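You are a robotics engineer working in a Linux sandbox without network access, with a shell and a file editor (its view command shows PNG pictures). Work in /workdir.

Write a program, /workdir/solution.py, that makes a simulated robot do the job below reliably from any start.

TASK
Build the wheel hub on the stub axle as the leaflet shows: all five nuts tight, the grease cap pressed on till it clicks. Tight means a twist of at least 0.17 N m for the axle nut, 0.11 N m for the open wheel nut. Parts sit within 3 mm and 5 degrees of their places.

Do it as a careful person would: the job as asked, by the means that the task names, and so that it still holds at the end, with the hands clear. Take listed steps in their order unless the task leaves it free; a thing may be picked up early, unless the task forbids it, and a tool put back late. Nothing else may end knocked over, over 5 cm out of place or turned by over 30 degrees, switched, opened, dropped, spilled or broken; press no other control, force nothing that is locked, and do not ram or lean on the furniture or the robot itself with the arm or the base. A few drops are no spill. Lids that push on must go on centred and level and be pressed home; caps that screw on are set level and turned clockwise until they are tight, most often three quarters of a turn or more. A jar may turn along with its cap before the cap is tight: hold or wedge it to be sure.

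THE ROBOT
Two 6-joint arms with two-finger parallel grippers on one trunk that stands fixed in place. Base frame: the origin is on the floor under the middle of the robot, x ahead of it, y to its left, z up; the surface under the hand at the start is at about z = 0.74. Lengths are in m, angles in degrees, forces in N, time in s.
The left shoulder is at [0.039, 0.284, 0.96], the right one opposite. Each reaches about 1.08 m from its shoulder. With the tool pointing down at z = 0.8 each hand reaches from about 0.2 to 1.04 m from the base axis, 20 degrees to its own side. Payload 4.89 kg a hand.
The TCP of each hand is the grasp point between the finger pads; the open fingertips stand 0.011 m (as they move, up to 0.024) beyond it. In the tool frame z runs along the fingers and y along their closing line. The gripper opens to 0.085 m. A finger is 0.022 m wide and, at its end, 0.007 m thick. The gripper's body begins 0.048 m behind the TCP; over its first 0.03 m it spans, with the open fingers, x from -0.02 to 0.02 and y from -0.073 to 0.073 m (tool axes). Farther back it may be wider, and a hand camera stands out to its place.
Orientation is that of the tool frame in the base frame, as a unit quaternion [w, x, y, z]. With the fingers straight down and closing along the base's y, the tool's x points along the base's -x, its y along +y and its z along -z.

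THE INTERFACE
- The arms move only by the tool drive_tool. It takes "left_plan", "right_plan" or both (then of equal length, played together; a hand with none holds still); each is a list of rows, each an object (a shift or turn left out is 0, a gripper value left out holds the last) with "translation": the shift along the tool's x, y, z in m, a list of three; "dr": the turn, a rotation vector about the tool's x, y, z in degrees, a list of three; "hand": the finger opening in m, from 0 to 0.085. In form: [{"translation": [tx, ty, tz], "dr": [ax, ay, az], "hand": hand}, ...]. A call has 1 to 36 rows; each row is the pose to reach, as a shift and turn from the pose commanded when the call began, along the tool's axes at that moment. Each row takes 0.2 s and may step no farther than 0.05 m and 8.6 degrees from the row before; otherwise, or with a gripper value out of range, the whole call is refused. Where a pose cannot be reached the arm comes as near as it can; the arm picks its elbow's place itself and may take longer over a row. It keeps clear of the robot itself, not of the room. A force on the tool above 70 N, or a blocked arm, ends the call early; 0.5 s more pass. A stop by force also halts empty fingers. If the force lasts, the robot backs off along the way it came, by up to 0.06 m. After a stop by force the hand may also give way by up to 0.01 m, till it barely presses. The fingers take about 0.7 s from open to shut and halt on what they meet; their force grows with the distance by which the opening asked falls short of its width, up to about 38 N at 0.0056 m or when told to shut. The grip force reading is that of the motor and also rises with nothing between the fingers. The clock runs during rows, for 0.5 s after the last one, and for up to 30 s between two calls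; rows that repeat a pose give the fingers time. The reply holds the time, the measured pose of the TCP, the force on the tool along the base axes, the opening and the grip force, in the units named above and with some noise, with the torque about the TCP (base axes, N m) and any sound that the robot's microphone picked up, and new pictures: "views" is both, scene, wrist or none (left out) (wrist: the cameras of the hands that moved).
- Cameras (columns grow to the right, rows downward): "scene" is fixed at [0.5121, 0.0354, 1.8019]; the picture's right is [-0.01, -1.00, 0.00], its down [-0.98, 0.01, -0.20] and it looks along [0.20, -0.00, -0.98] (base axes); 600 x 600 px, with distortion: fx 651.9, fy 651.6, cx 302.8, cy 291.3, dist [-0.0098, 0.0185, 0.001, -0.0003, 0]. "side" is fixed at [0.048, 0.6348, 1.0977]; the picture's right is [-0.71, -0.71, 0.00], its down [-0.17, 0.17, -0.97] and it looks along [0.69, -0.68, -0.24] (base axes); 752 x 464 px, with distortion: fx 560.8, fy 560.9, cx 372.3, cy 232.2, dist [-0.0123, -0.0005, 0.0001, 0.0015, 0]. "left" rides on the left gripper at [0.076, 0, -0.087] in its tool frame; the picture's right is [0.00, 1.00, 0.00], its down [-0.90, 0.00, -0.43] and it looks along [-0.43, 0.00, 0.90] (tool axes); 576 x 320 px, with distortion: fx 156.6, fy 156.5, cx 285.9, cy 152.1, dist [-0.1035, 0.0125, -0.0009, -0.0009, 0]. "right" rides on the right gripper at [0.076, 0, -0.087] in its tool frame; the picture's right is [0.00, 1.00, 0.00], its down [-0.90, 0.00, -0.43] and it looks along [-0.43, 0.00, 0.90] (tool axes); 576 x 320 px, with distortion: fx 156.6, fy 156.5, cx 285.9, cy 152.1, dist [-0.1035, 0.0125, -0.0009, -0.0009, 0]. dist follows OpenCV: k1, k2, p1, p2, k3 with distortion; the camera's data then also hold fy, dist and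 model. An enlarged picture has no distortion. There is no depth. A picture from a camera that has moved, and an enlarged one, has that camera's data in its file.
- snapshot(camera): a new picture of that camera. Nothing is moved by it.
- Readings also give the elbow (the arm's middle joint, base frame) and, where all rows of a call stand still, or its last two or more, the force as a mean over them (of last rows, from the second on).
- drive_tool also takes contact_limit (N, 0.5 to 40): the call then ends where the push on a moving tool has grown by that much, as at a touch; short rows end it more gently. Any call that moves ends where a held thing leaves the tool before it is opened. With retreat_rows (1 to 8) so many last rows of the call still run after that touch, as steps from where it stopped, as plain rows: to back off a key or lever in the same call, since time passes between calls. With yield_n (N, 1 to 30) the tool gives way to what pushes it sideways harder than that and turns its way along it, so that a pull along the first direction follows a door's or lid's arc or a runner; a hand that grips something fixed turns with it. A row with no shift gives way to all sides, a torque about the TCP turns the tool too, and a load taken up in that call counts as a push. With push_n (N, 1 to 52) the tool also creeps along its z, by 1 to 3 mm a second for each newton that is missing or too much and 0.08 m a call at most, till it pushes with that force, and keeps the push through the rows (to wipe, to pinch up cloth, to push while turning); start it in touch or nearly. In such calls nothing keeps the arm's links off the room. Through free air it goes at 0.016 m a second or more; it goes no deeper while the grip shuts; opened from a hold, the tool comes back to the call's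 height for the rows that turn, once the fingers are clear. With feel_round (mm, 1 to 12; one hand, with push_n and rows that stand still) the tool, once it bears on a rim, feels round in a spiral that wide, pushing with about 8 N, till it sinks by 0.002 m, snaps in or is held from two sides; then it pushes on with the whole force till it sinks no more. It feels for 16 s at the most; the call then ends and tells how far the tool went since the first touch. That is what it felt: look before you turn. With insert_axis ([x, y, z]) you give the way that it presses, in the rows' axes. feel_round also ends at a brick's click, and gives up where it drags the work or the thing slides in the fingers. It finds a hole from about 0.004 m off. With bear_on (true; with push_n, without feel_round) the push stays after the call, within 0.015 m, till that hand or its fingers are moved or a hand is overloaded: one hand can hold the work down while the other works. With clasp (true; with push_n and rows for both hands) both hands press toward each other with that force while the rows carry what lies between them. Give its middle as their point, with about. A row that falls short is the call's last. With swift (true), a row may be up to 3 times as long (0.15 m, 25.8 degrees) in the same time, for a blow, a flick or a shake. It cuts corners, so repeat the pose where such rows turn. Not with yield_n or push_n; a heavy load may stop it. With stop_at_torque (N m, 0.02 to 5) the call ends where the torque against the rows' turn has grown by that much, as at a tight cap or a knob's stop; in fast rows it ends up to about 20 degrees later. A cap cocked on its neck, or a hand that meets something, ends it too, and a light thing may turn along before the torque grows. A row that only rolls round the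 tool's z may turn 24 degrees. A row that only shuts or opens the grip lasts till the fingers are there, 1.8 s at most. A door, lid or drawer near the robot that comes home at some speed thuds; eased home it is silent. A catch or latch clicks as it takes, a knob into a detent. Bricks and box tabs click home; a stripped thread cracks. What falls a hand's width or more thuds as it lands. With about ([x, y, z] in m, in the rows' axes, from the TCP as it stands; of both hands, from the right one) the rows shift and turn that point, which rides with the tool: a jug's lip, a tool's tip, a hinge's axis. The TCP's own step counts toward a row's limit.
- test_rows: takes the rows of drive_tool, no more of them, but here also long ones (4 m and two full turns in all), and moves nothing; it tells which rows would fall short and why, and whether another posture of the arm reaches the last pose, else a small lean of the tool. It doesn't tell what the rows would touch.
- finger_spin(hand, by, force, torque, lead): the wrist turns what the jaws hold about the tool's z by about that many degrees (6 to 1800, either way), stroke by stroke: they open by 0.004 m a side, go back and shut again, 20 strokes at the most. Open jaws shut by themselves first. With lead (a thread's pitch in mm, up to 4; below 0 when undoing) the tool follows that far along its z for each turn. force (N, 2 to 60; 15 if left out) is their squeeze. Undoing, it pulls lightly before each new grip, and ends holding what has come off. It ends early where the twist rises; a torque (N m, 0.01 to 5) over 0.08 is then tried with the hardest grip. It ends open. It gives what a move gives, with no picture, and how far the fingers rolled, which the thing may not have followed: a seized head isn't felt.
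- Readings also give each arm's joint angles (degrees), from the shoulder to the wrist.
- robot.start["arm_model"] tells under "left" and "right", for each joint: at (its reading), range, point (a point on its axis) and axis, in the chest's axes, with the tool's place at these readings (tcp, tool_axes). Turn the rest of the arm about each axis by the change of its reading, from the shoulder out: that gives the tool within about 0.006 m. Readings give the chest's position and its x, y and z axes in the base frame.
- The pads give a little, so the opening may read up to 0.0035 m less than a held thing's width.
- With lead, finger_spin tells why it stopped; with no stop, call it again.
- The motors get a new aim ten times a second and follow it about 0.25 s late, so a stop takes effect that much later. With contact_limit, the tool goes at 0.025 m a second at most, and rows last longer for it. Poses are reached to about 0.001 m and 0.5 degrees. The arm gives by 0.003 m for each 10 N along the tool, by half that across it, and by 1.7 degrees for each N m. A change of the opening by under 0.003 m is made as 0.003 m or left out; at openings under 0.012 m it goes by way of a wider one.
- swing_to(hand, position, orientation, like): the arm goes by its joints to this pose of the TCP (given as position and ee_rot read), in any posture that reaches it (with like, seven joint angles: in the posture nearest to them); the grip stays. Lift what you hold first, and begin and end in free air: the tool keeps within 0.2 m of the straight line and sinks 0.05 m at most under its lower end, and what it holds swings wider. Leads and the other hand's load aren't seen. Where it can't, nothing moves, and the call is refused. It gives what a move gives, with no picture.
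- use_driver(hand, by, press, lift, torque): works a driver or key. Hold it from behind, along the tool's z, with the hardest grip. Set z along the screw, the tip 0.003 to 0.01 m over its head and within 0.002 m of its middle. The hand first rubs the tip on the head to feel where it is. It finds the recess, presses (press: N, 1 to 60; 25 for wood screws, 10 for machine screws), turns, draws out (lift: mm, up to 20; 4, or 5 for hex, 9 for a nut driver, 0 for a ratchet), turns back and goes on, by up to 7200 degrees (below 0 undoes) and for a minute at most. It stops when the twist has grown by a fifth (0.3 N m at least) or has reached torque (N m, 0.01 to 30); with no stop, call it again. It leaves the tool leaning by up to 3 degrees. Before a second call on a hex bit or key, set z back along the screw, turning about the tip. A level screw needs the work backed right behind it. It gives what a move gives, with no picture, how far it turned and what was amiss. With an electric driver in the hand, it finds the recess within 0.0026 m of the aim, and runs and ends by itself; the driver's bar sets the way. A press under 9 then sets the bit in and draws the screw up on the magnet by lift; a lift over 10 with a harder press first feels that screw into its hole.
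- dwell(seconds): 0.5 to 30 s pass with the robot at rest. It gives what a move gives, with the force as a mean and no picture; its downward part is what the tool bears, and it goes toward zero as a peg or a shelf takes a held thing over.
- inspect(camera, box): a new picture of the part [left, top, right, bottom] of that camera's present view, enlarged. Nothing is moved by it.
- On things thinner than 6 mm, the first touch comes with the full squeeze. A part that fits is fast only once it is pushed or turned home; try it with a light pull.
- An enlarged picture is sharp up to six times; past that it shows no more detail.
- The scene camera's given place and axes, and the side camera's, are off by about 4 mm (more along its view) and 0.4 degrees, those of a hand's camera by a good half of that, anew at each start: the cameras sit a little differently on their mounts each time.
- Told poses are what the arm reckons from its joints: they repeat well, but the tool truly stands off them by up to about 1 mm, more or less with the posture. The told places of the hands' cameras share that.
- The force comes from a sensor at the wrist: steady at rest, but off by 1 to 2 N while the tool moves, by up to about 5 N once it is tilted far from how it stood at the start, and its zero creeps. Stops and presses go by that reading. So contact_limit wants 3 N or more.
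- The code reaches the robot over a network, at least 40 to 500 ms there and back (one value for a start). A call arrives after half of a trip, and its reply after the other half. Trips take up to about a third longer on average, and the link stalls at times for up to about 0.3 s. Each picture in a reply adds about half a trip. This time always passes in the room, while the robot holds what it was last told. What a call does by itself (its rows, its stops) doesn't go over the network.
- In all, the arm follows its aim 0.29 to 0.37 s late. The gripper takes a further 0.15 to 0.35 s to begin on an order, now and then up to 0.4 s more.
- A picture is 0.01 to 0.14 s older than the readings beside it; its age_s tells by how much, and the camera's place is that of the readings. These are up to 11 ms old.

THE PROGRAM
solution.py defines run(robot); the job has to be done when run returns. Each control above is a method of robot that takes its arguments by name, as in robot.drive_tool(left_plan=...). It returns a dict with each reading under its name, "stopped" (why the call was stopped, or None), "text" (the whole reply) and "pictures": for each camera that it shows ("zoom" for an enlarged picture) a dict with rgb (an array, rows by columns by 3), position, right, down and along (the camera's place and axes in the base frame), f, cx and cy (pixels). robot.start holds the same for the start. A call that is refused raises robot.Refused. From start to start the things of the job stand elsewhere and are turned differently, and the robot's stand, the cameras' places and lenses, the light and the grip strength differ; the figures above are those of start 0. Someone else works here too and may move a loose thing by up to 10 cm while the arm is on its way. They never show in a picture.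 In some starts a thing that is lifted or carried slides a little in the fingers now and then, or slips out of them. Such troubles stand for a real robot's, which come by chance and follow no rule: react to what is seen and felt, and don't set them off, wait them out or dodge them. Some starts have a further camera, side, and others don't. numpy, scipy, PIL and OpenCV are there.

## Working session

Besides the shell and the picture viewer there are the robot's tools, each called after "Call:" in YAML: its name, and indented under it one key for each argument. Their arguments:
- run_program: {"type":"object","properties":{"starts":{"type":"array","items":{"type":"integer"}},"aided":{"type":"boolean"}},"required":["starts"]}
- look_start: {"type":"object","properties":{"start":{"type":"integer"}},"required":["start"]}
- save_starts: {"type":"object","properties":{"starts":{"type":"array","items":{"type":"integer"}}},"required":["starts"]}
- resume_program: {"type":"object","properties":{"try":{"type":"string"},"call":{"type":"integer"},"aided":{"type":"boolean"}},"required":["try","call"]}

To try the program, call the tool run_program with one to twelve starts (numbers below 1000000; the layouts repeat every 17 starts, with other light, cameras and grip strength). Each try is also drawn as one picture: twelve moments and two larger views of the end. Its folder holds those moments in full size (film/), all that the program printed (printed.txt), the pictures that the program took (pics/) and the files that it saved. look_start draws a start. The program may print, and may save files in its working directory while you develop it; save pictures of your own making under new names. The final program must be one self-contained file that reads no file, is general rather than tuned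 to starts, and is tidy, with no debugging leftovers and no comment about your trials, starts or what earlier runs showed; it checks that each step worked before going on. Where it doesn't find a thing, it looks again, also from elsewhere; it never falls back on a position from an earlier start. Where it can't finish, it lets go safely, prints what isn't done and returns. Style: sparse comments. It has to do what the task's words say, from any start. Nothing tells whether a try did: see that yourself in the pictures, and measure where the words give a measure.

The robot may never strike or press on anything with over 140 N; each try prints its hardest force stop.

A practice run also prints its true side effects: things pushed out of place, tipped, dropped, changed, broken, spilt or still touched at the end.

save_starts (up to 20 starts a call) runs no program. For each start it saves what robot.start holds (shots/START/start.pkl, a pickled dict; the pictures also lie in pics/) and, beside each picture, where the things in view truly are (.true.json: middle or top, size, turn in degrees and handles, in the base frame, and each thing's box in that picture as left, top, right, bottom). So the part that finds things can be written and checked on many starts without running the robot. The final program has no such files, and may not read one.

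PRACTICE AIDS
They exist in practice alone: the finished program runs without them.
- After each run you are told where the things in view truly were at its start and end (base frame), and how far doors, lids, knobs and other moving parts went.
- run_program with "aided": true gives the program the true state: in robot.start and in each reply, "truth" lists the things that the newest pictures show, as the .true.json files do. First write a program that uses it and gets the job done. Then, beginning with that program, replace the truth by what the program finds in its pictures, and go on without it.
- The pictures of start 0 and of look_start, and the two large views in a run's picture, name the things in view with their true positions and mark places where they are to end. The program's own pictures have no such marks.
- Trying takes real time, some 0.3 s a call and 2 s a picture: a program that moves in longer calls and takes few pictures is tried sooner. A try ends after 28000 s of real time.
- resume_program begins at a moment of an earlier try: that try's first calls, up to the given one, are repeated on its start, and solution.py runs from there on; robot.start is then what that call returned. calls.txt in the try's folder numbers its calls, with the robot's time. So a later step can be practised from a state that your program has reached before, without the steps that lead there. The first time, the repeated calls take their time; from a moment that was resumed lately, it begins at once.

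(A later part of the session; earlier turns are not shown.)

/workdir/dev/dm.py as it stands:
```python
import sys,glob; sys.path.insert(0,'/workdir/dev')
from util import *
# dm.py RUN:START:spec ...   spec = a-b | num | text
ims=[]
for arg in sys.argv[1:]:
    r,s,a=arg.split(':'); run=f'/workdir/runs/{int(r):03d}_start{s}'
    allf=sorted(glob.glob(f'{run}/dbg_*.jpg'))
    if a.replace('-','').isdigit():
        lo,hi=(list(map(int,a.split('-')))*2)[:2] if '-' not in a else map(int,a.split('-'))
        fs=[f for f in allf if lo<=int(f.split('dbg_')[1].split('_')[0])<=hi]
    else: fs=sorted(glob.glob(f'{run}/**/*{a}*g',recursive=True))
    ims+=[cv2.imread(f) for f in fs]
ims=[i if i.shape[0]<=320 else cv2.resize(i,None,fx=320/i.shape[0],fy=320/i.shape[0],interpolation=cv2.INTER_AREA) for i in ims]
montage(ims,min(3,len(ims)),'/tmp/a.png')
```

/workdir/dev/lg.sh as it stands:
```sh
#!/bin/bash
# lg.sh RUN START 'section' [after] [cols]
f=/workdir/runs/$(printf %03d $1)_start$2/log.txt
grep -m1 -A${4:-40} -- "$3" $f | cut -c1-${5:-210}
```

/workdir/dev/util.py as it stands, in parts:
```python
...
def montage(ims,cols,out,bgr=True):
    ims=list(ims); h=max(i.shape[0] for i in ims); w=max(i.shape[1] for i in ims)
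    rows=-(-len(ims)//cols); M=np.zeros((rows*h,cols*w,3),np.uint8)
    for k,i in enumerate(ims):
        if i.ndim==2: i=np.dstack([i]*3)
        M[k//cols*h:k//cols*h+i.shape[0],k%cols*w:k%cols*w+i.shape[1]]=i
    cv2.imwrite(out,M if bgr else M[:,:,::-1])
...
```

View /workdir/runs/015_start40/film.png

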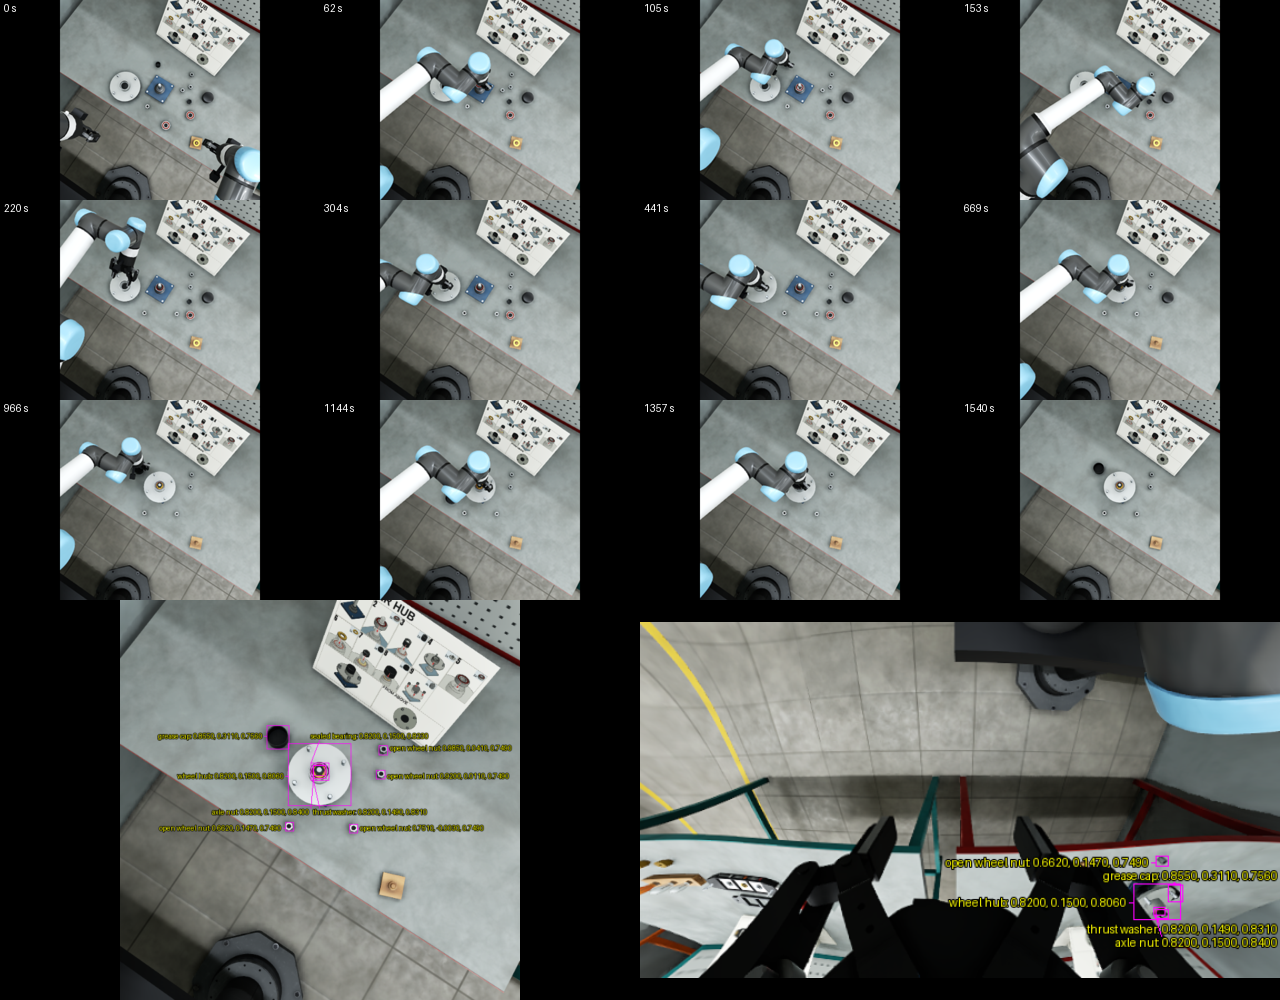

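```bash
cd /workdir && python3 dev/dm.py 15:40:333 15:40:366 15:40:373 15:40:412 15:40:416 15:40:423; ls runs/015_start40 | grep -E '033[0-9]|036[0-9]' | head -30; cat dev/util.py
```

```text
dbg_0333_grease cap.jpg
dbg_0363_on.jpg
dbg_0366_grease cap.jpg
view_0333.pkl
view_0361s0.pkl
view_0361s1.pkl
view_0361s10.pkl
view_0361s11.pkl
view_0361s12.pkl
view_0361s13.pkl
view_0361s14.pkl
view_0361s15.pkl
view_0361s16.pkl
view_0361s2.pkl
view_0361s3.pkl
view_0361s4.pkl
view_0361s5.pkl
view_0361s6.pkl
view_0361s7.pkl
view_0361s8.pkl
view_0361s9.pkl
view_0363.pkl
view_0366.pkl
import json, glob, pickle, cv2, numpy as np
def loadpic(path):
    path=path[:-4] if path.endswith('.png') else path
    d=json.load(open(path+'.json'))
    for k in ('position','right','down','along','dist'):
        if k in d: d[k]=np.array(d[k],float)
    d['rgb']=cv2.imread(path+'.png')[:,:,::-1].copy()
    return d
def truth(i):
    th={}
    for f in glob.glob(f'/workdir/shots/{i}/pics/*.true.json'):
        for t in json.load(open(f))['things']:
            th[(t['name'],tuple(t['centre']))]=t
    return list(th.values())
def proj(p,P):
    P=np.asarray(P,float)-p['position']
    z=P@p['along']; x=P@p['right']/z; y=P@p['down']/z
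    if 'dist' in p:
        k1,k2,p1,p2,k3=p['dist']; r=x*x+y*y; g=1+k1*r+k2*r*r+k3*r**3
        x,y=x*g+2*p1*x*y+p2*(r+2*x*x), y*g+p1*(r+2*y*y)+2*p2*x*y
    return np.stack([x*p['f']+p['cx'],y*p.get('fy',p['f'])+p['cy']],-1)
def back(p,uv,z):
    uv=np.asarray(uv,float).reshape(-1,1,2)
    K=np.array([[p['f'],0,p['cx']],[0,p.get('fy',p['f']),p['cy']],[0,0,1]])
    n=cv2.undistortPoints(uv,K,p.get('dist',np.zeros(5))).reshape(-1,2)
    d=n[:,:1]*p['right']+n[:,1:]*p['down']+p['along']
    return p['position']+d*((z-p['position'][2])/d[:,2:])
def montage(ims,cols,out,bgr=True):
    ims=list(ims); h=max(i.shape[0] for i in ims); w=max(i.shape[1] for i in ims)
    rows=-(-len(ims)//cols); M=np.zeros((rows*h,cols*w,3),np.uint8)
    for k,i in enumerate(ims):
        if i.ndim==2: i=np.dstack([i]*3)
        M[k//cols*h:k//cols*h+i.shape[0],k%cols*w:k%cols*w+i.shape[1]]=i
    cv2.imwrite(out,M if bgr else M[:,:,::-1])
def plane_view(p,origin,ex,ey,xr,yr,res,grid=None):
    xs=np.arange(xr[0],xr[1],res); ys=np.arange(yr[1],yr[0],-res)
    X,Y=np.meshgrid(xs,ys)
    P=np.asarray(origin)+X[...,None]*np.asarray(ex)+Y[...,None]*np.asarray(ey)
    uv=proj(p,P).astype(np.float32)
    im=cv2.remap(p['rgb'],uv[...,0],uv[...,1],cv2.INTER_CUBIC)[:,:,::-1].copy()
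    if grid:
        ov=im.copy()
        for x in np.arange(np.ceil(xr[0]/grid),xr[1]/grid):
            u=int(round((x*grid-xr[0])/res)); cv2.line(ov,(u,0),(u,im.shape[0]),(0,255,255),1)
            if x%2==0: cv2.putText(im,'%g'%round(x*grid*1000,1),(u+2,12),0,0.4,(0,0,255),1); cv2.putText(ov,'%g'%round(x*grid*1000,1),(u+2,12),0,0.4,(0,0,255),1)
        for y in np.arange(np.ceil(yr[0]/grid),yr[1]/grid):
            v=int(round((yr[1]-y*grid)/res)); cv2.line(ov,(0,v),(im.shape[1],v),(0,255,255),1)
            if y%2==0: cv2.putText(im,'%g'%round(y*grid*1000,1),(2,v-2),0,0.4,(0,0,255),1); cv2.putText(ov,'%g'%round(y*grid*1000,1),(2,v-2),0,0.4,(0,0,255),1)
        im=cv2.addWeighted(im,0.7,ov,0.3,0)
    return im
def profile(p,c,xr,yr,res,grid=0.005):
    d=np.asarray(c)-p['position']; d[2]=0; d/=np.linalg.norm(d)
    return plane_view(p,c,[d[1],-d[0],0],[0,0,1],xr,yr,res,grid)

def load_view(path, lib):
    s=pickle.load(open(path,'rb'))
    pic=dict(rgb=cv2.imdecode(s['rgb'],1),f=s['f'],cx=s['cx'],cy=s['cy'])
    v=lib.View(pic,s['eye'],s['axes']); v.name=path.split('view_')[1][:3]; v.tool=None
    if 'p' in s:
        v.tool=lib.Body(lib.Gripper(s['w']),s['p'],s['R']); v.blockers=[v.tool]
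    return v
```

View /tmp/a.png

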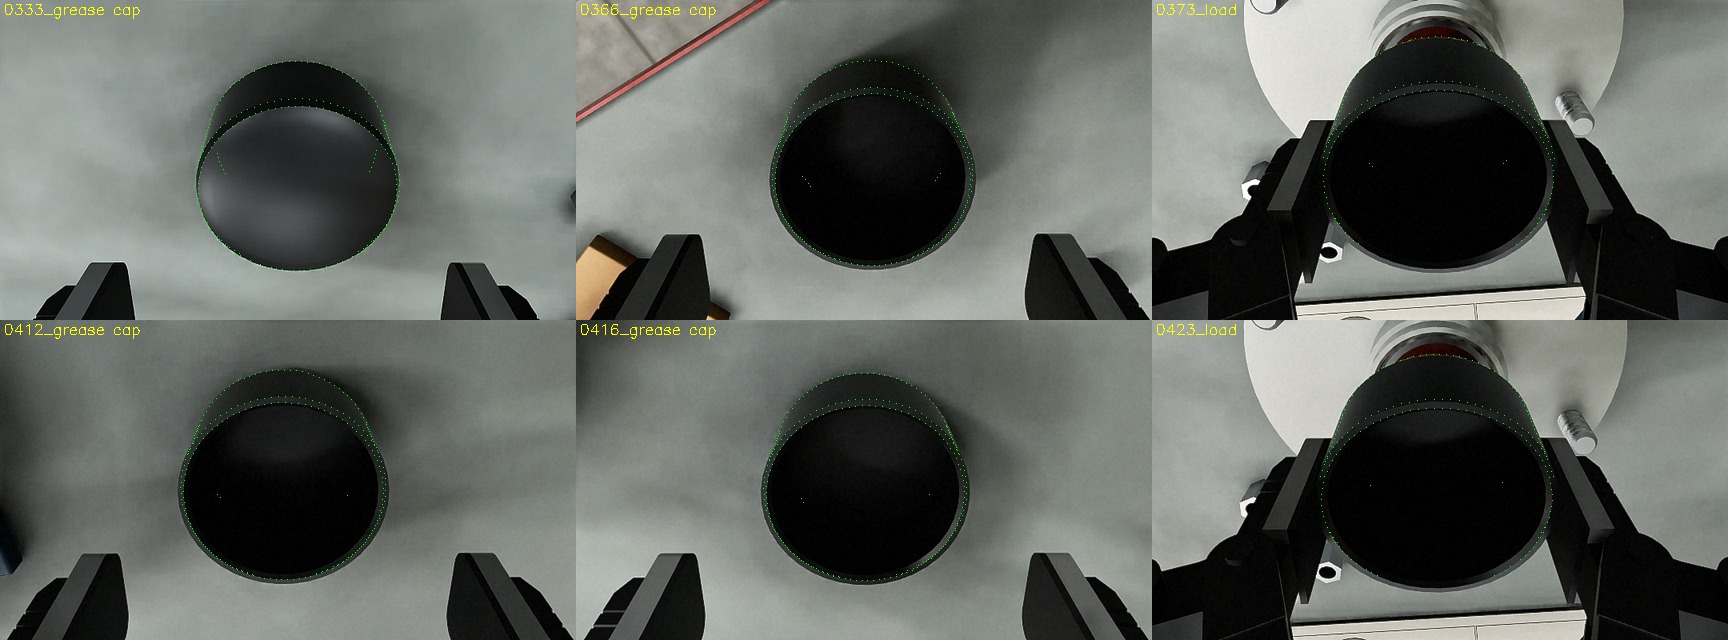

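```bash
cd /workdir && for s in 31 32 33 38; do echo "== $s"; grep -B5 -A1 SETBACK runs/015_start$s/log.txt | cut -c1-215 | grep -v 'stock\|^--' | head -48; done
```

```text
== 31
    look <wheel nut [678.  227.6 739.5] yaw -30.4 lean [-0.  0.] m 0.98> -> <wheel nut [678.2 228.8 740.4] yaw 29.0 lean [-0. -0.] m 0.95> [0.95]
[78] 157.0 L drive_ n2 h32  [678.2 229.2 819.1] yaw -1.0 [ 0.3 -0.2] F [0.  0.2 0.1] T [-0.02 -0.01  0.01] w 32.8 g 0.1 
[79] 160.0 L drive_ n11  {'contact_limit': 8} [678.4 229.1 772.9] yaw -0.9 [-0.2  0. ] F [0.3 0.4 0.7] T [-0.06  0.05 -0.01] w 32.8 g 0.1 
[80] 161.4 L drive_ n1 h0  [678.3 229.  773. ] yaw -0.9 [-0.2  0. ] F [0.2 0.5 0.7] T [-0.06  0.01  0.  ] w 0.0 g 35.3 
[81] 162.4 L drive_ n1   [678.3 229.  773. ] yaw -0.9 [-0.2  0. ] F [0.2 0.5 0.7] T [-0.05  0.06 -0.01] w 0.0 g 35.1 
    SETBACK the fingers did not close squarely on the wheel nut
[82] 164.0 L drive_ n1 h30  [678.3 229.  773. ] yaw -0.9 [-0.2  0. ] F [0.2 0.5 0.7] T [-0.06  0.04  0.  ] w 30.0 g 0.0 
[165] 355.7 L drive_ n2 h60  [791.9 -17.9 810.5] yaw -19.8 [-0.1  0.1] F [ 0.5  0.  -0.2] T [0.01 0.08 0.01] w 60.4 g 0.0 
[166] 358.5 L drive_ n10  {'contact_limit': 8} [792.4 -17.8 767.6] yaw -19.8 [-0.1  0.2] F [0.2 0.4 0.2] T [-0.06  0.03  0.  ] w 60.4 g 0.2 
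[167] 360.6 L drive_ n1 h0  [792.4 -17.8 767.9] yaw -19.8 [-0.1  0.1] F [0.1 0.4 0.2] T [-0.04  0.02  0.  ] w 46.4 g 42.9 
[168] 361.6 L drive_ n1   [792.4 -17.8 767.9] yaw -19.8 [-0.1  0.1] F [0.1 0.4 0.2] T [-0.03  0.    0.01] w 46.4 g 43.7 
[169] 363.6 L drive_ n10   [792.1 -18.2 865.9] yaw -19.8 [-0.1 -0.1] F [0.1 0.8 0. ] T [-0.12  0.01 -0.02] w 18.0 g 1.6 stopped in row 8 (left hand): the held thing left the tool
    SETBACK the bearing slipped out of the fingers
[170] 365.2 L drive_ n1 h31  [792.1 -18.1 865.9] yaw -19.8 [-0.1  0. ] F [ 0.4  0.5 -0.4] T [-0.06  0.07 -0.01] w 30.8 g 0.1 
[240] 491.4 L drive_ n5  {'contact_limit': 8} [770.9 149.5 870.2] yaw -76.5 [ 0.2 -0.1] F [0.4 0.4 0.4] T [-0.04  0.05  0.02] w 24.4 g 0.1 
[241] 494.5 L drive_ n11  {'contact_limit': 30} [770.4 149.6 857.4] yaw -76.5 [ 0.2 -0.1] F [-2.5  1.3 12.3] T [-0.05  0.14  0.01] w 24.4 g 1.4 
[242] 496.1 L drive_ n4   [770.6 149.6 882.3] yaw -76.5 [ 0.2 -0.1] F [ 0.6  0.6 -0.5] T [-0.09  0.08 -0.03] w 24.4 g 0.1 
[243] 498.9 L drive_ n10 h85  [770.9 149.2 904.5] yaw -11.1 [-0.3  0. ] F [0.4 0.5 0.6] T [-0.08  0.06 -0.01] w 85.3 g 0.1 
    spindle <washer [770.2 150.  832.8] yaw -2.9 lean [ 0.3 -1.9] m 0.70> off [-0.58  0.74  3.31]
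    SETBACK the washer is not in its seat
[245] 503.3 L drive_ n17 h85  [ 320.1  549.6 1000.8] yaw -0.1 [-0.1  0.1] F [ 0.2  0.2 -0.1] T [-0.02  0.03 -0.02] w 85.3 g 0.1 
[280] 554.8 L drive_ n5  {'contact_limit': 8} [770.2 149.2 870.2] yaw -74.6 [0.1 0.1] F [0.1 0.4 1.1] T [-0.05  0.02  0.01] w 24.0 g 0.0 
[281] 557.8 L drive_ n11  {'contact_limit': 30} [770.6 149.3 857.4] yaw -74.6 [0.2 0. ] F [-1.6  0.7 12.1] T [0.03 0.12 0.  ] w 24.4 g 0.9 
[282] 559.4 L drive_ n4   [770.3 149.4 882.1] yaw -74.6 [0.1 0.1] F [ 0.3  0.1 -0.2] T [-0.02  0.04  0.  ] w 24.0 g 0.1 
[283] 562.0 L drive_ n9 h85  [771.3 149.4 904.7] yaw -11.5 [-0.1  0.1] F [ 0.   0.1 -0.2] T [-0.02  0.01 -0.01] w 85.3 g 0.1 
    spindle <washer [770.2 150.  833.1] yaw 3.4 lean [ 0.6 -1.7] m 0.70> off [-0.6   0.69  3.56]
    SETBACK the washer is not in its seat
[285] 566.5 L drive_ n17 h85  [ 320.6  549.7 1000. ] yaw -0.2 [-0.  -0.1] F [0.7 0.3 0.1] T [-0.04  0.1   0.01] w 85.3 g 0.0 
[320] 616.4 L drive_ n5  {'contact_limit': 8} [771.  149.2 870.7] yaw -70.2 [0.2 0.3] F [0.4 0.6 0.3] T [-0.08  0.08  0.01] w 24.4 g 0.1 
[321] 619.5 L drive_ n12  {'contact_limit': 30} [771.1 149.2 857.6] yaw -70.2 [0.1 0.2] F [-1.8  1.5 12.9] T [-0.07  0.14 -0.01] w 24.8 g 0.9 
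[322] 621.2 L drive_ n4   [770.5 149.4 881.9] yaw -70.2 [0.2 0.3] F [0.4 0.6 0.1] T [-0.08  0.06 -0.01] w 24.4 g 0.1 
[323] 623.8 L drive_ n9 h85  [770.5 149.4 904.7] yaw -11.0 [-0.3 -0.2] F [ 0.2  0.6 -0.1] T [-0.08  0.02 -0.01] w 84.8 g 0.1 
    spindle <washer [770.2 150.1 832.9] yaw 3.9 lean [ 0.2 -1.6] m 0.83> off [-0.61  0.76  3.36]
    SETBACK the washer is not in its seat
[325] 628.2 L drive_ n17 h85  [317.7 548.2 996.4] yaw 0.2 [-0.2 -0.2] F [0.9 0.  0.5] T [0.   0.14 0.  ] w 84.8 g 0.1 
[370] 704.8 R drive_ n10  {'contact_limit': 8} [ 746.2 -244.6  768.7] yaw -10.3 [ 0. -0.] F [0.1 0.3 0.3] T [-0.02  0.03  0.01] w 36.9 g 0.0 
[371] 706.4 R drive_ n1 h0  [ 746.2 -244.6  768.8] yaw -10.3 [ 0. -0.] F [0.1 0.2 0.4] T [-0.02  0.05  0.  ] w 24.0 g 43.4 
[372] 707.4 R drive_ n1   [ 746.2 -244.6  768.8] yaw -10.3 [ 0. -0.] F [0.1 0.2 0.5] T [-0.06  0.04  0.  ] w 24.0 g 43.8 
[373] 710.2 R drive_ n10   [ 745.7 -244.5  893.5] yaw -10.3 [ 0. -0.] F [ 0.5  0.  -0.4] T [ 0.01  0.1  -0.01] w 24.0 g 43.6 
[374] 711.5 R drive_ n6   [ 757.2 -134.1  893.2] yaw 9.6 [-0.4 -0.3] F [0.  0.1 0.3] T [ 0.   -0.01  0.  ] w 0.0 g 35.5 heard: thud | stopped in row 4 (right hand): the held thing left the tool
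    SETBACK the axle nut slipped out of the fingers
[375] 713.1 R drive_ n1 h30  [ 757.1 -133.4  893.2] yaw 9.6 [-0.3 -0.3] F [0.1 0.1 0.4] T [0.   0.02 0.01] w 30.0 g 0.1 
== 32
[58] 117.2 L drive_ n2 h41  [ 682.5 -166.2  819.5] yaw -30.1 [-0.1 -0.2] F [-0.1  0.   0.7] T [-0.01 -0.03  0.01] w 41.2 g 0.1 
[59] 120.1 L drive_ n11  {'contact_limit': 8} [ 682.7 -166.3  770.7] yaw -30.1 [-0.1 -0.2] F [-0.3  0.   0.7] T [ 0.   -0.03  0.03] w 41.2 g 0.0 
[60] 121.4 L drive_ n1 h0  [ 682.8 -166.4  770.9] yaw -30.1 [0.4 0. ] F [ 0.  -0.   0.7] T [ 0.03 -0.02  0.02] w 27.6 g 26.5 
[61] 122.2 L drive_ n1   [ 682.8 -166.4  770.9] yaw -30.1 [0.4 0. ] F [ 0.2 -0.1  0.8] T [0.02 0.   0.02] w 27.6 g 26.7 
[62] 123.8 L drive_ n10   [ 682.5 -166.8  841.4] yaw -30.1 [0.4 0. ] F [ 0.  -0.4 -0.2] T [ 0.07 -0.01  0.01] w 0.0 g 15.7 stopped in row 6 (left hand): the held thing left the tool
    SETBACK the spacer slipped out of the fingers
[63] 125.3 L drive_ n1 h30  [ 682.6 -166.8  841.8] yaw -30.1 [ 0.5 -0. ] F [-0.  -0.4 -0.2] T [ 0.06 -0.04  0.  ] w 30.0 g 0.1 
[231] 569.4 L drive_ n3   [719.8  49.9 888. ] yaw -18.9 [0.3 0.2] F [ 0.1 -0.2  0.2] T [0.03 0.01 0.  ] w 37.6 g 0.0 
[232] 573.6 L drive_ n18 h85  [ 323.6  552.8 1002. ] yaw -0.3 [0.2 0.3] F [ 0.1 -0.7  0.2] T [0.08 0.01 0.  ] w 85.1 g 0.1 
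[233] 578.3 R drive_ n19 h73  [ 884.9 -156.1  887.8] yaw 9.6 [0.3 0. ] F [-0.3 -0.2 -0.7] T [ 0.02 -0.04  0.01] w 73.2 g 0.1 
[234] 581.7 R drive_ n14  {'contact_limit': 8} [ 885.6 -155.5  825.1] yaw 10.2 [ 0.4 -0.1] F [-0.3 -0.2 -0.2] T [ 0.03 -0.03  0.01] w 73.2 g 0.1 
    look <grease cap [ 885.9 -155.9  738.6] yaw 2.0 lean [-0.  -0.1] m 0.92> -> <grease cap [ 893.6 -157.9  752.3] yaw 2.0 lean [ 9.5 17.5] m 0.19> [0.04, 0.16, 0.19]
    SETBACK the grease cap is not where it was seen
[236] 583.6 R drive_ n1 h85  [ 885.6 -155.5  825.1] yaw 10.2 [ 0.4 -0.1] F [-0.3 -0.3 -0.3] T [ 0.04 -0.04  0.01] w 85.1 g 0.0 
== 33
[29] 51.3 L drive_ n2 h60  [703.6 138.8 809.4] yaw -10.3 [-0.  -0.1] F [-0.5 -0.2 -0.1] T [ 0.02 -0.07  0.02] w 60.5 g 0.0 
[30] 54.0 L drive_ n10  {'contact_limit': 8} [703.6 138.6 767.6] yaw -9.9 [-0.  -0.1] F [-0.4 -0.6 -0.1] T [ 0.09 -0.07  0.03] w 60.5 g 0.0 
[31] 55.9 L drive_ n1 h0  [703.6 138.6 767.7] yaw -9.9 [-0.  -0.1] F [-0.3 -0.5 -0.1] T [ 0.09 -0.02  0.02] w 45.9 g 34.4 
[32] 56.8 L drive_ n1   [703.6 138.5 767.7] yaw -9.9 [-0.  -0.1] F [-0.4 -0.5 -0. ] T [ 0.05 -0.03  0.02] w 45.9 g 34.5 
[33] 58.9 L drive_ n10   [703.4 138.6 877. ] yaw -9.9 [-0.2  0.1] F [-0.1 -0.8 -0.8] T [ 0.12 -0.02  0.  ] w 35.6 g 0.0 stopped in row 8 (left hand): the held thing left the tool
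    SETBACK the hand was stopped on its way up
[34] 60.4 L drive_ n3   [702.8 138.9 893.4] yaw -9.9 [-0.2  0.2] F [ 0.2 -0.4 -0.3] T [0.06 0.01 0.  ] w 0.0 g 28.0 
    SETBACK the bearing slipped out of the fingers
[35] 61.7 L drive_ n1 h30  [702.8 138.8 893.3] yaw -9.9 [-0.2  0.2] F [ 0.2 -0.5 -0.1] T [0.05 0.02 0.  ] w 30.0 g 0.0 
[290] 843.1 R drive_ n10  {'contact_limit': 8} [ 734.3 -279.5  772.9] yaw -12.0 [ 0.1 -0.1] F [-0.7 -1.1 -0.3] T [ 0.18 -0.12  0.02] w 31.6 g 0.1 
[291] 844.4 R drive_ n1 h0  [ 734.3 -279.4  772.9] yaw -12.0 [ 0.1 -0.1] F [-0.7 -1.1 -0.4] T [ 0.17 -0.13  0.02] w 18.8 g 34.8 
[292] 845.3 R drive_ n1   [ 734.3 -279.5  772.9] yaw -12.0 [ 0.1 -0.1] F [-0.7 -1.1 -0.3] T [ 0.18 -0.12  0.02] w 18.8 g 34.9 
[293] 848.0 R drive_ n10   [ 734.2 -279.9  896.9] yaw -11.9 [-0.2  0.1] F [-0.1 -2.  -0.7] T [ 0.29 -0.04 -0.03] w 18.8 g 34.6 
[294] 849.5 R drive_ n5   [ 716.7 -200.6  896.8] yaw -6.0 [0.  0.2] F [-0.6 -1.3 -0.4] T [ 0.19 -0.09  0.01] w 0.0 g 28.0 heard: thud | stopped in row 3 (right hand): the held thing left the tool
    SETBACK the wheel nut slipped out of the fingers
[295] 851.0 R drive_ n1 h30  [ 716.7 -200.7  896.9] yaw -6.0 [0.  0.2] F [-0.4 -1.1 -0.4] T [ 0.16 -0.09  0.01] w 30.0 g 0.0 
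    look <wheel nut [ 716.2 -305.7  748.9] yaw 21.8 lean [-89.9   4.2] m 0.82> -> <wheel nut [ 718.7 -305.   748.9] yaw -92.4 lean [88.4 -3. ] m 0.85> [0.27, 0.85, 0.34]
[322] 888.2 R drive_ n2 h36  [ 718.5 -284.9  817.7] yaw 88.2 [-45.    1.8] F [-2.4 -0.2 -1.2] T [-0.13 -0.25  0.27] w 36.7 g 0.0 
[323] 891.3 R drive_ n12  {'contact_limit': 8} [ 719.5 -285.6  766.8] yaw 88.2 [-45.    1.6] F [-1.9 -0.8 -0.4] T [ 0.03 -0.21  0.23] w 36.4 g 0.0 
[324] 892.6 R drive_ n1 h0  [ 719.5 -285.5  766.8] yaw 88.2 [-45.    1.6] F [-2.  -0.7 -0.6] T [ 0.02 -0.22  0.24] w 22.1 g 34.9 
[325] 893.5 R drive_ n1   [ 719.5 -285.5  766.8] yaw 88.2 [-45.    1.6] F [-2.  -0.7 -0.6] T [-0.03 -0.22  0.23] w 22.1 g 35.1 
    SETBACK there is no free place for the wheel nut
    SETBACK there is no free place for the wheel nut
    SETBACK there is no free place for the wheel nut
    SETBACK there is no free place for the wheel nut
    SETBACK there is no free place for the wheel nut
    SETBACK there is no free place for the wheel nut
== 38
[48] 115.2 R drive_ n2 h41  [ 697.5 -313.9  820.5] yaw 0.0 [ 0.2 -0.1] F [-0.2  0.2 -0.5] T [-0.03 -0.04  0.  ] w 41.2 g 0.0 
[49] 118.5 R drive_ n11  {'contact_limit': 8} [ 697.3 -314.   771.9] yaw 0.0 [ 0.2 -0.1] F [-0.5  0.4  0.2] T [-0.06 -0.07  0.  ] w 41.2 g 0.1 
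[50] 120.4 R drive_ n1 h0  [ 697.4 -314.   772.1] yaw -0.0 [-0.1  0.3] F [-0.8  0.6 -0. ] T [-0.11 -0.13  0.01] w 28.0 g 30.5 
[51] 121.8 R drive_ n1   [ 697.4 -314.   772.1] yaw -0.0 [-0.1  0.3] F [-0.8  0.6  0. ] T [-0.13 -0.08  0.01] w 28.0 g 30.6 
[52] 124.8 R drive_ n10   [ 696.6 -313.4  896.1] yaw -0.0 [-0.1  0.2] F [-0.5  1.1 -0.4] T [-0.15 -0.07  0.  ] w 0.0 g 16.2 heard: thud | stopped in row 10 (right hand): the held thing left the tool
    SETBACK the spacer slipped out of the fingers
[53] 126.7 R drive_ n1 h30  [ 696.7 -313.5  895.9] yaw -0.0 [-0.1  0.2] F [-0.5  0.9 -0.4] T [-0.1  -0.07  0.  ] w 30.0 g 0.0 
```

```bash
cd /workdir && dev/lg.sh 15 31 '===== washer' 50 200 | tail -38; grep 'spindle <washer' runs/015_start*/log.txt | cut -c1-170; grep 'spindle <bearing' runs/015_start3[01]/log.txt | cut -c1-170
```

```text
[220] 451.4 L drive_ n3  {'contact_limit': 8} [770.5 149.7 877.4] yaw -11.4 [-0.2  0.1] F [0.6 0.6 0.1] T [-0.09  0.1   0.  ] w 34.0 g 44.1 
[221] 452.8 L drive_ n3  {'contact_limit': 8} [769.9 149.8 873.5] yaw -11.4 [-0.2  0.1] F [0.4 0.3 0. ] T [-0.05  0.06  0.  ] w 34.0 g 43.8 
[222] 456.2 L drive_ n15  {'contact_limit': 6} [770.5 149.6 854.4] yaw -11.4 [ 0.3 -0.1] F [0.7 1.  1.6] T [-0.14 -0.01  0.01] w 34.0 g 43.9 stopped in row 14 (left hand): CONTACT
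    lowered <washer [771.2 149.6 832.6] yaw -21.2 lean [ 0.2 -0.1] m 0.92> off [0.36 0.31] lowest 93.0
[223] 457.6 L drive_ n1 h47  [770.5 149.6 854.3] yaw -11.4 [ 0.3 -0.1] F [0.2 0.6 0.8] T [-0.07 -0.01  0.  ] w 47.6 g 0.1 
[224] 459.4 L drive_ n5   [770.4 149.2 904.2] yaw -11.4 [ 0.3 -0.1] F [-0.4  0.1  0.6] T [-0.01 -0.05 -0.02] w 47.6 g 0.0 
[225] 461.2 L drive_ n2 h85  [770.5 149.2 904.3] yaw -10.9 [-0.1  0.1] F [-0.1  0.5  0.2] T [-0.06 -0.03 -0.01] w 85.3 g 0.0 
    spindle <washer [770.2 149.9 832.2] yaw 2.9 lean [ 0.4 -1.8] m 0.75> off [-0.6   0.59  2.7 ]
[227] 464.3 L drive_ n10 h24  [770.8 149.3 888.4] yaw -76.5 [0.1 0.3] F [0.4 0.1 0.7] T [-0.02  0.06  0.01] w 24.0 g 0.0 
[228] 466.1 L drive_ n5  {'contact_limit': 8} [770.9 149.3 869.8] yaw -76.4 [0.1 0.3] F [0.  0.8 0.7] T [-0.12 -0.01  0.02] w 24.0 g 0.0 
[229] 469.1 L drive_ n11  {'contact_limit': 12} [771.2 149.2 857.2] yaw -76.4 [-0.   0.2] F [-2.   1.  11.9] T [0.   0.11 0.01] w 24.0 g 1.4 
[230] 470.7 L drive_ n4   [769.9 148.8 882.5] yaw -76.4 [0.1 0.3] F [0.2 0.4 0.1] T [-0.06  0.04 -0.01] w 24.0 g 0.0 
[231] 473.5 L drive_ n10 h85  [771.  149.3 905. ] yaw -11.4 [ 0.1 -0.5] F [0.2 0.1 0.5] T [-0.01  0.04  0.  ] w 84.8 g 0.1 
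    spindle <washer [770.3 150.  832. ] yaw -2.9 lean [-0.2 -1.9] m 0.72> off [-0.53  0.7   2.5 ]
[233] 477.0 L drive_ n12 h24  [771.2 149.3 888.9] yaw -96.2 [-0.3 -0.3] F [-0.5  0.6  0.5] T [-0.09 -0.07  0.02] w 24.0 g 0.1 
[234] 478.8 L drive_ n5  {'contact_limit': 8} [771.2 149.4 869.7] yaw -96.1 [-0.3 -0.3] F [-0.1  0.6  0.8] T [-0.08  0.    0.01] w 24.0 g 0.0 
[235] 481.8 L drive_ n11  {'contact_limit': 20} [771.3 149.3 857.3] yaw -96.1 [-0.3 -0.2] F [-1.3  0.9 12.1] T [0.02 0.28 0.  ] w 24.4 g 2.1 
[236] 483.4 L drive_ n4   [771.4 149.3 882.3] yaw -96.2 [-0.2 -0.1] F [ 0.5  0.  -0.5] T [ 0.    0.07 -0.01] w 24.0 g 0.0 
[237] 486.6 L drive_ n12 h85  [770.1 148.7 904.6] yaw -11.4 [ 0.3 -0. ] F [0.1 0.6 0.4] T [-0.1   0.01 -0.01] w 85.3 g 0.1 
    spindle <washer [770.2 149.9 832.3] yaw 2.8 lean [ 0.4 -1.8] m 0.71> off [-0.57  0.61  2.81]
[239] 489.6 L drive_ n10 h24  [770.9 149.  888.9] yaw -76.6 [ 0.2 -0.1] F [0.2 0.2 0.4] T [-0.02  0.03  0.01] w 24.4 g 0.0 
[240] 491.4 L drive_ n5  {'contact_limit': 8} [770.9 149.5 870.2] yaw -76.5 [ 0.2 -0.1] F [0.4 0.4 0.4] T [-0.04  0.05  0.02] w 24.4 g 0.1 
[241] 494.5 L drive_ n11  {'contact_limit': 30} [770.4 149.6 857.4] yaw -76.5 [ 0.2 -0.1] F [-2.5  1.3 12.3] T [-0.05  0.14  0.01] w 24.4 g 1.4 
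[242] 496.1 L drive_ n4   [770.6 149.6 882.3] yaw -76.5 [ 0.2 -0.1] F [ 0.6  0.6 -0.5] T [-0.09  0.08 -0.03] w 24.4 g 0.1 
[243] 498.9 L drive_ n10 h85  [770.9 149.2 904.5] yaw -11.1 [-0.3  0. ] F [0.4 0.5 0.6] T [-0.08  0.06 -0.01] w 85.3 g 0.1 
    spindle <washer [770.2 150.  832.8] yaw -2.9 lean [ 0.3 -1.9] m 0.70> off [-0.58  0.74  3.31]
    SETBACK the washer is not in its seat
[245] 503.3 L drive_ n17 h85  [ 320.1  549.6 1000.8] yaw -0.1 [-0.1  0.1] F [ 0.2  0.2 -0.1] T [-0.02  0.03 -0.02] w 85.3 g 0.1 
    stock peg(654,-177,740 1.00) grease cap(701,-2,740 0.90) wheel nut(747,311,740 0.95) wheel nut(899,-251,740 0.95) wheel nut(850,-64,740 0.92) wheel nut(702,-106,740 0.92) axle nut(744,-245,740 0.8
    stock peg(654,-177,740 1.00) grease cap(701,-2,740 0.90) wheel nut(747,311,740 0.95) wheel nut(899,-251,740 0.95) wheel nut(850,-64,740 0.92) wheel nut(702,-106,740 0.92) axle nut(744,-245,740 0.8
[263] 523.3 L drive_ n17 h85  [771.  149.3 904.2] yaw -11.0 [-0.1  0.5] F [0.4 0.8 0.1] T [-0.12  0.07 -0.01] w 85.3 g 0.0 
    spindle <washer [770.3 149.9 832.7] yaw -3.4 lean [ 0.4 -1.7] m 0.71> off [-0.54  0.61  3.19]
[265] 524.8 L drive_ n2 h85  [770.8 149.6 904.5] yaw -11.3 [-0.1  0. ] F [0.1 0.3 0. ] T [-0.04  0.01  0.  ] w 85.3 g 0.0 
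    spindle <washer [770.2 149.9 832.8] yaw -3.7 lean [ 0.  -1.8] m 0.73> off [-0.58  0.6   3.3 ]
[267] 528.1 L drive_ n11 h24  [771.  149.7 889. ] yaw -88.5 [-0.   0.2] F [0.1 0.2 0.5] T [-0.01  0.03  0.  ] w 24.0 g 0.1 
[268] 529.9 L drive_ n5  {'contact_limit': 8} [771.3 149.5 870.5] yaw -88.4 [-0.   0.2] F [0.2 0.2 0.6] T [-0.03  0.02  0.  ] w 24.0 g 0.0 
[269] 532.9 L drive_ n11  {'contact_limit': 12} [771.5 149.5 857.5] yaw -88.4 [-0.   0.2] F [0.3 0.2 1.6] T [-0.05  0.    0.02] w 24.0 g 0.3 stopped in row 11 (left hand): CONTACT
[270] 534.5 L drive_ n4   [771.5 149.5 888.8] yaw -88.4 [-0.   0.2] F [0.4 0.  0. ] T [-0.01  0.06  0.  ] w 24.0 g 0.0 
runs/015_start30/log.txt:    spindle <washer [719.7 149.2 831.5] yaw 3.6 lean [-0.9 -0.9] m 0.84> off [-0.64 -0.18  2.45]
runs/015_start30/log.txt:    spindle <washer [719.7 149.  831.5] yaw 3.4 lean [-0.9 -1. ] m 0.82> off [-0.68 -0.37  2.48]
runs/015_start30/log.txt:    spindle <washer [720.4 149.2 829.9] yaw 0.1 lean [0.1 0.4] m 0.89> off [ 0.06 -0.19  0.86]
runs/015_start31/log.txt:    spindle <washer [770.2 149.9 832.2] yaw 2.9 lean [ 0.4 -1.8] m 0.75> off [-0.6   0.59  2.7 ]
runs/015_start31/log.txt:    spindle <washer [770.3 150.  832. ] yaw -2.9 lean [-0.2 -1.9] m 0.72> off [-0.53  0.7   2.5 ]
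runs/015_start31/log.txt:    spindle <washer [770.2 149.9 832.3] yaw 2.8 lean [ 0.4 -1.8] m 0.71> off [-0.57  0.61  2.81]
runs/015_start31/log.txt:    spindle <washer [770.2 150.  832.8] yaw -2.9 lean [ 0.3 -1.9] m 0.70> off [-0.58  0.74  3.31]
runs/015_start31/log.txt:    spindle <washer [770.3 149.9 832.7] yaw -3.4 lean [ 0.4 -1.7] m 0.71> off [-0.54  0.61  3.19]
runs/015_start31/log.txt:    spindle <washer [770.2 149.9 832.8] yaw -3.7 lean [ 0.  -1.8] m 0.73> off [-0.58  0.6   3.3 ]
runs/015_start31/log.txt:    spindle <washer [770.2 150.  832.8] yaw -3.2 lean [ 0.2 -1.8] m 0.72> off [-0.59  0.69  3.25]
runs/015_start31/log.txt:    spindle <washer [770.2 149.8 833.2] yaw 3.0 lean [ 0.5 -1.8] m 0.72> off [-0.58  0.55  3.74]
runs/015_start31/log.txt:    spindle <washer [770.2 150.  833.1] yaw 3.4 lean [ 0.6 -1.7] m 0.70> off [-0.6   0.69  3.56]
runs/015_start31/log.txt:    spindle <washer [770.9 149.4 830.5] yaw 0.0 lean [-0.2  0. ] m 0.91> off [0.14 0.14 0.97]
runs/015_start31/log.txt:    spindle <washer [770.2 150.  833. ] yaw 3.4 lean [ 0.8 -1.7] m 0.73> off [-0.6   0.66  3.47]
runs/015_start31/log.txt:    spindle <washer [770.2 149.9 833.1] yaw 3.4 lean [ 0.7 -1.6] m 0.74> off [-0.57  0.63  3.62]
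runs/015_start31/log.txt:    spindle <washer [770.2 150.  833.7] yaw 4.7 lean [ 0.5 -1.2] m 0.75> off [-0.58  0.68  4.15]
runs/015_start31/log.txt:    spindle <washer [770.2 150.1 832.9] yaw 3.9 lean [ 0.2 -1.6] m 0.83> off [-0.61  0.76  3.36]
runs/015_start31/log.txt:    spindle <washer [770.3 150.  833.8] yaw 4.7 lean [ 0.5 -1.2] m 0.76> off [-0.5   0.67  4.33]
runs/015_start31/log.txt:    spindle <washer [771.  149.8 831.9] yaw -2.8 lean [ 0.  -1.6] m 0.80> off [0.19 0.55 2.42]
runs/015_start31/log.txt:    spindle <washer [770.2 150.  833.6] yaw 4.5 lean [ 0.4 -1.5] m 0.80> off [-0.63  0.67  4.09]
runs/015_start31/log.txt:    spindle <washer [771.  149.9 831.4] yaw 2.1 lean [ 0.1 -1.6] m 0.83> off [0.24 0.61 1.85]
runs/015_start31/log.txt:    spindle <washer [771.4 149.5 830.4] yaw 0.0 lean [-0.2  0. ] m 0.94> off [0.55 0.21 0.92]
runs/015_start32/log.txt:    spindle <washer [720.8  50.  829.7] yaw 0.0 lean [-0.6 -1.4] m 0.85> off [0.01 0.2  1.19]
runs/015_start33/log.txt:    spindle <washer [820.2 100.2 831.4] yaw -0.2 lean [-0.9 -1.6] m 0.75> off [-0.69  0.16  2.04]
runs/015_start33/log.txt:    spindle <washer [820.4 100.2 830.9] yaw -1.7 lean [0.  0.2] m 0.94> off [-0.57  0.12  1.48]
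runs/015_start34/log.txt:    spindle <washer [720.9 100.3 829.4] yaw 0.0 lean [ 0.1 -1.3] m 0.89> off [0.49 0.19 1.09]
runs/015_start35/log.txt:    spindle <washer [820.3 100.3 830.4] yaw -1.2 lean [ 0.3 -1.6] m 0.81> off [0.18 0.64 1.67]
runs/015_start38/log.txt:    spindle <washer [671.7  99.5 829.5] yaw 0.0 lean [-0.4 -1.1] m 0.90> off [0.39 0.15 0.48]
runs/015_start39/log.txt:    spindle <washer [718.4 150.  831.1] yaw 3.8 lean [-0.1  0.2] m 0.89> off [-1.51  0.49  2.35]
runs/015_start39/log.txt:    spindle <washer [719.2 150.  829.8] yaw 3.2 lean [-0.   0.3] m 0.90> off [-0.71  0.53  1.1 ]
runs/015_start40/log.txt:    spindle <washer [820.5 149.4 828.8] yaw 0.3 lean [-0.1  0.2] m 0.93> off [ 0.05 -0.16  0.59]
runs/015_start30/log.txt:    spindle <bearing [720.4 149.3 778.7] yaw -0.0 lean [-0.1  0.1] m 0.98> off [ 0.04 -0.11 -0.31]
runs/015_start30/log.txt:    spindle <bearing [721.  149.4 814.3] yaw -0.0 lean [-0.3 -0.2] m 0.93> off [ 0.64  0.04 -0.71]
runs/015_start31/log.txt:    spindle <bearing [770.9 149.  779.9] yaw -1.2 lean [-0.4  0. ] m 0.93> off [ 0.07 -0.34  0.4 ]
runs/015_start31/log.txt:    spindle <bearing [769.3 148.4 814.2] yaw 0.1 lean [-0.3 -0.7] m 0.41> off [-1.52 -0.87 -1.36]
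runs/015_start31/log.txt:    spindle <bearing [771.5 149.4 815.2] yaw -0.0 lean [-0.3 -0.1] m 0.89> off [ 0.66  0.09 -0.36]
```

```bash
cd /workdir && python3 - <<'E'
import sys; sys.path.insert(0,'dev')
from util import *
import glob
ims=[]
for s,n in ((31,'0226'),(31,'0244'),(30,None),(33,None)):
    fs=sorted(glob.glob(f'runs/015_start{s}/dbg_*_on.jpg'))
    if n: f=[x for x in fs if n in x][0]
    else: f=fs[4]
    i=cv2.imread(f); ims.append(cv2.resize(i[:,128:448],None,fx=2.4,fy=2.4,interpolation=cv2.INTER_CUBIC))
montage(ims,2,'/tmp/a.png')
E
```

```text
(no output)
```

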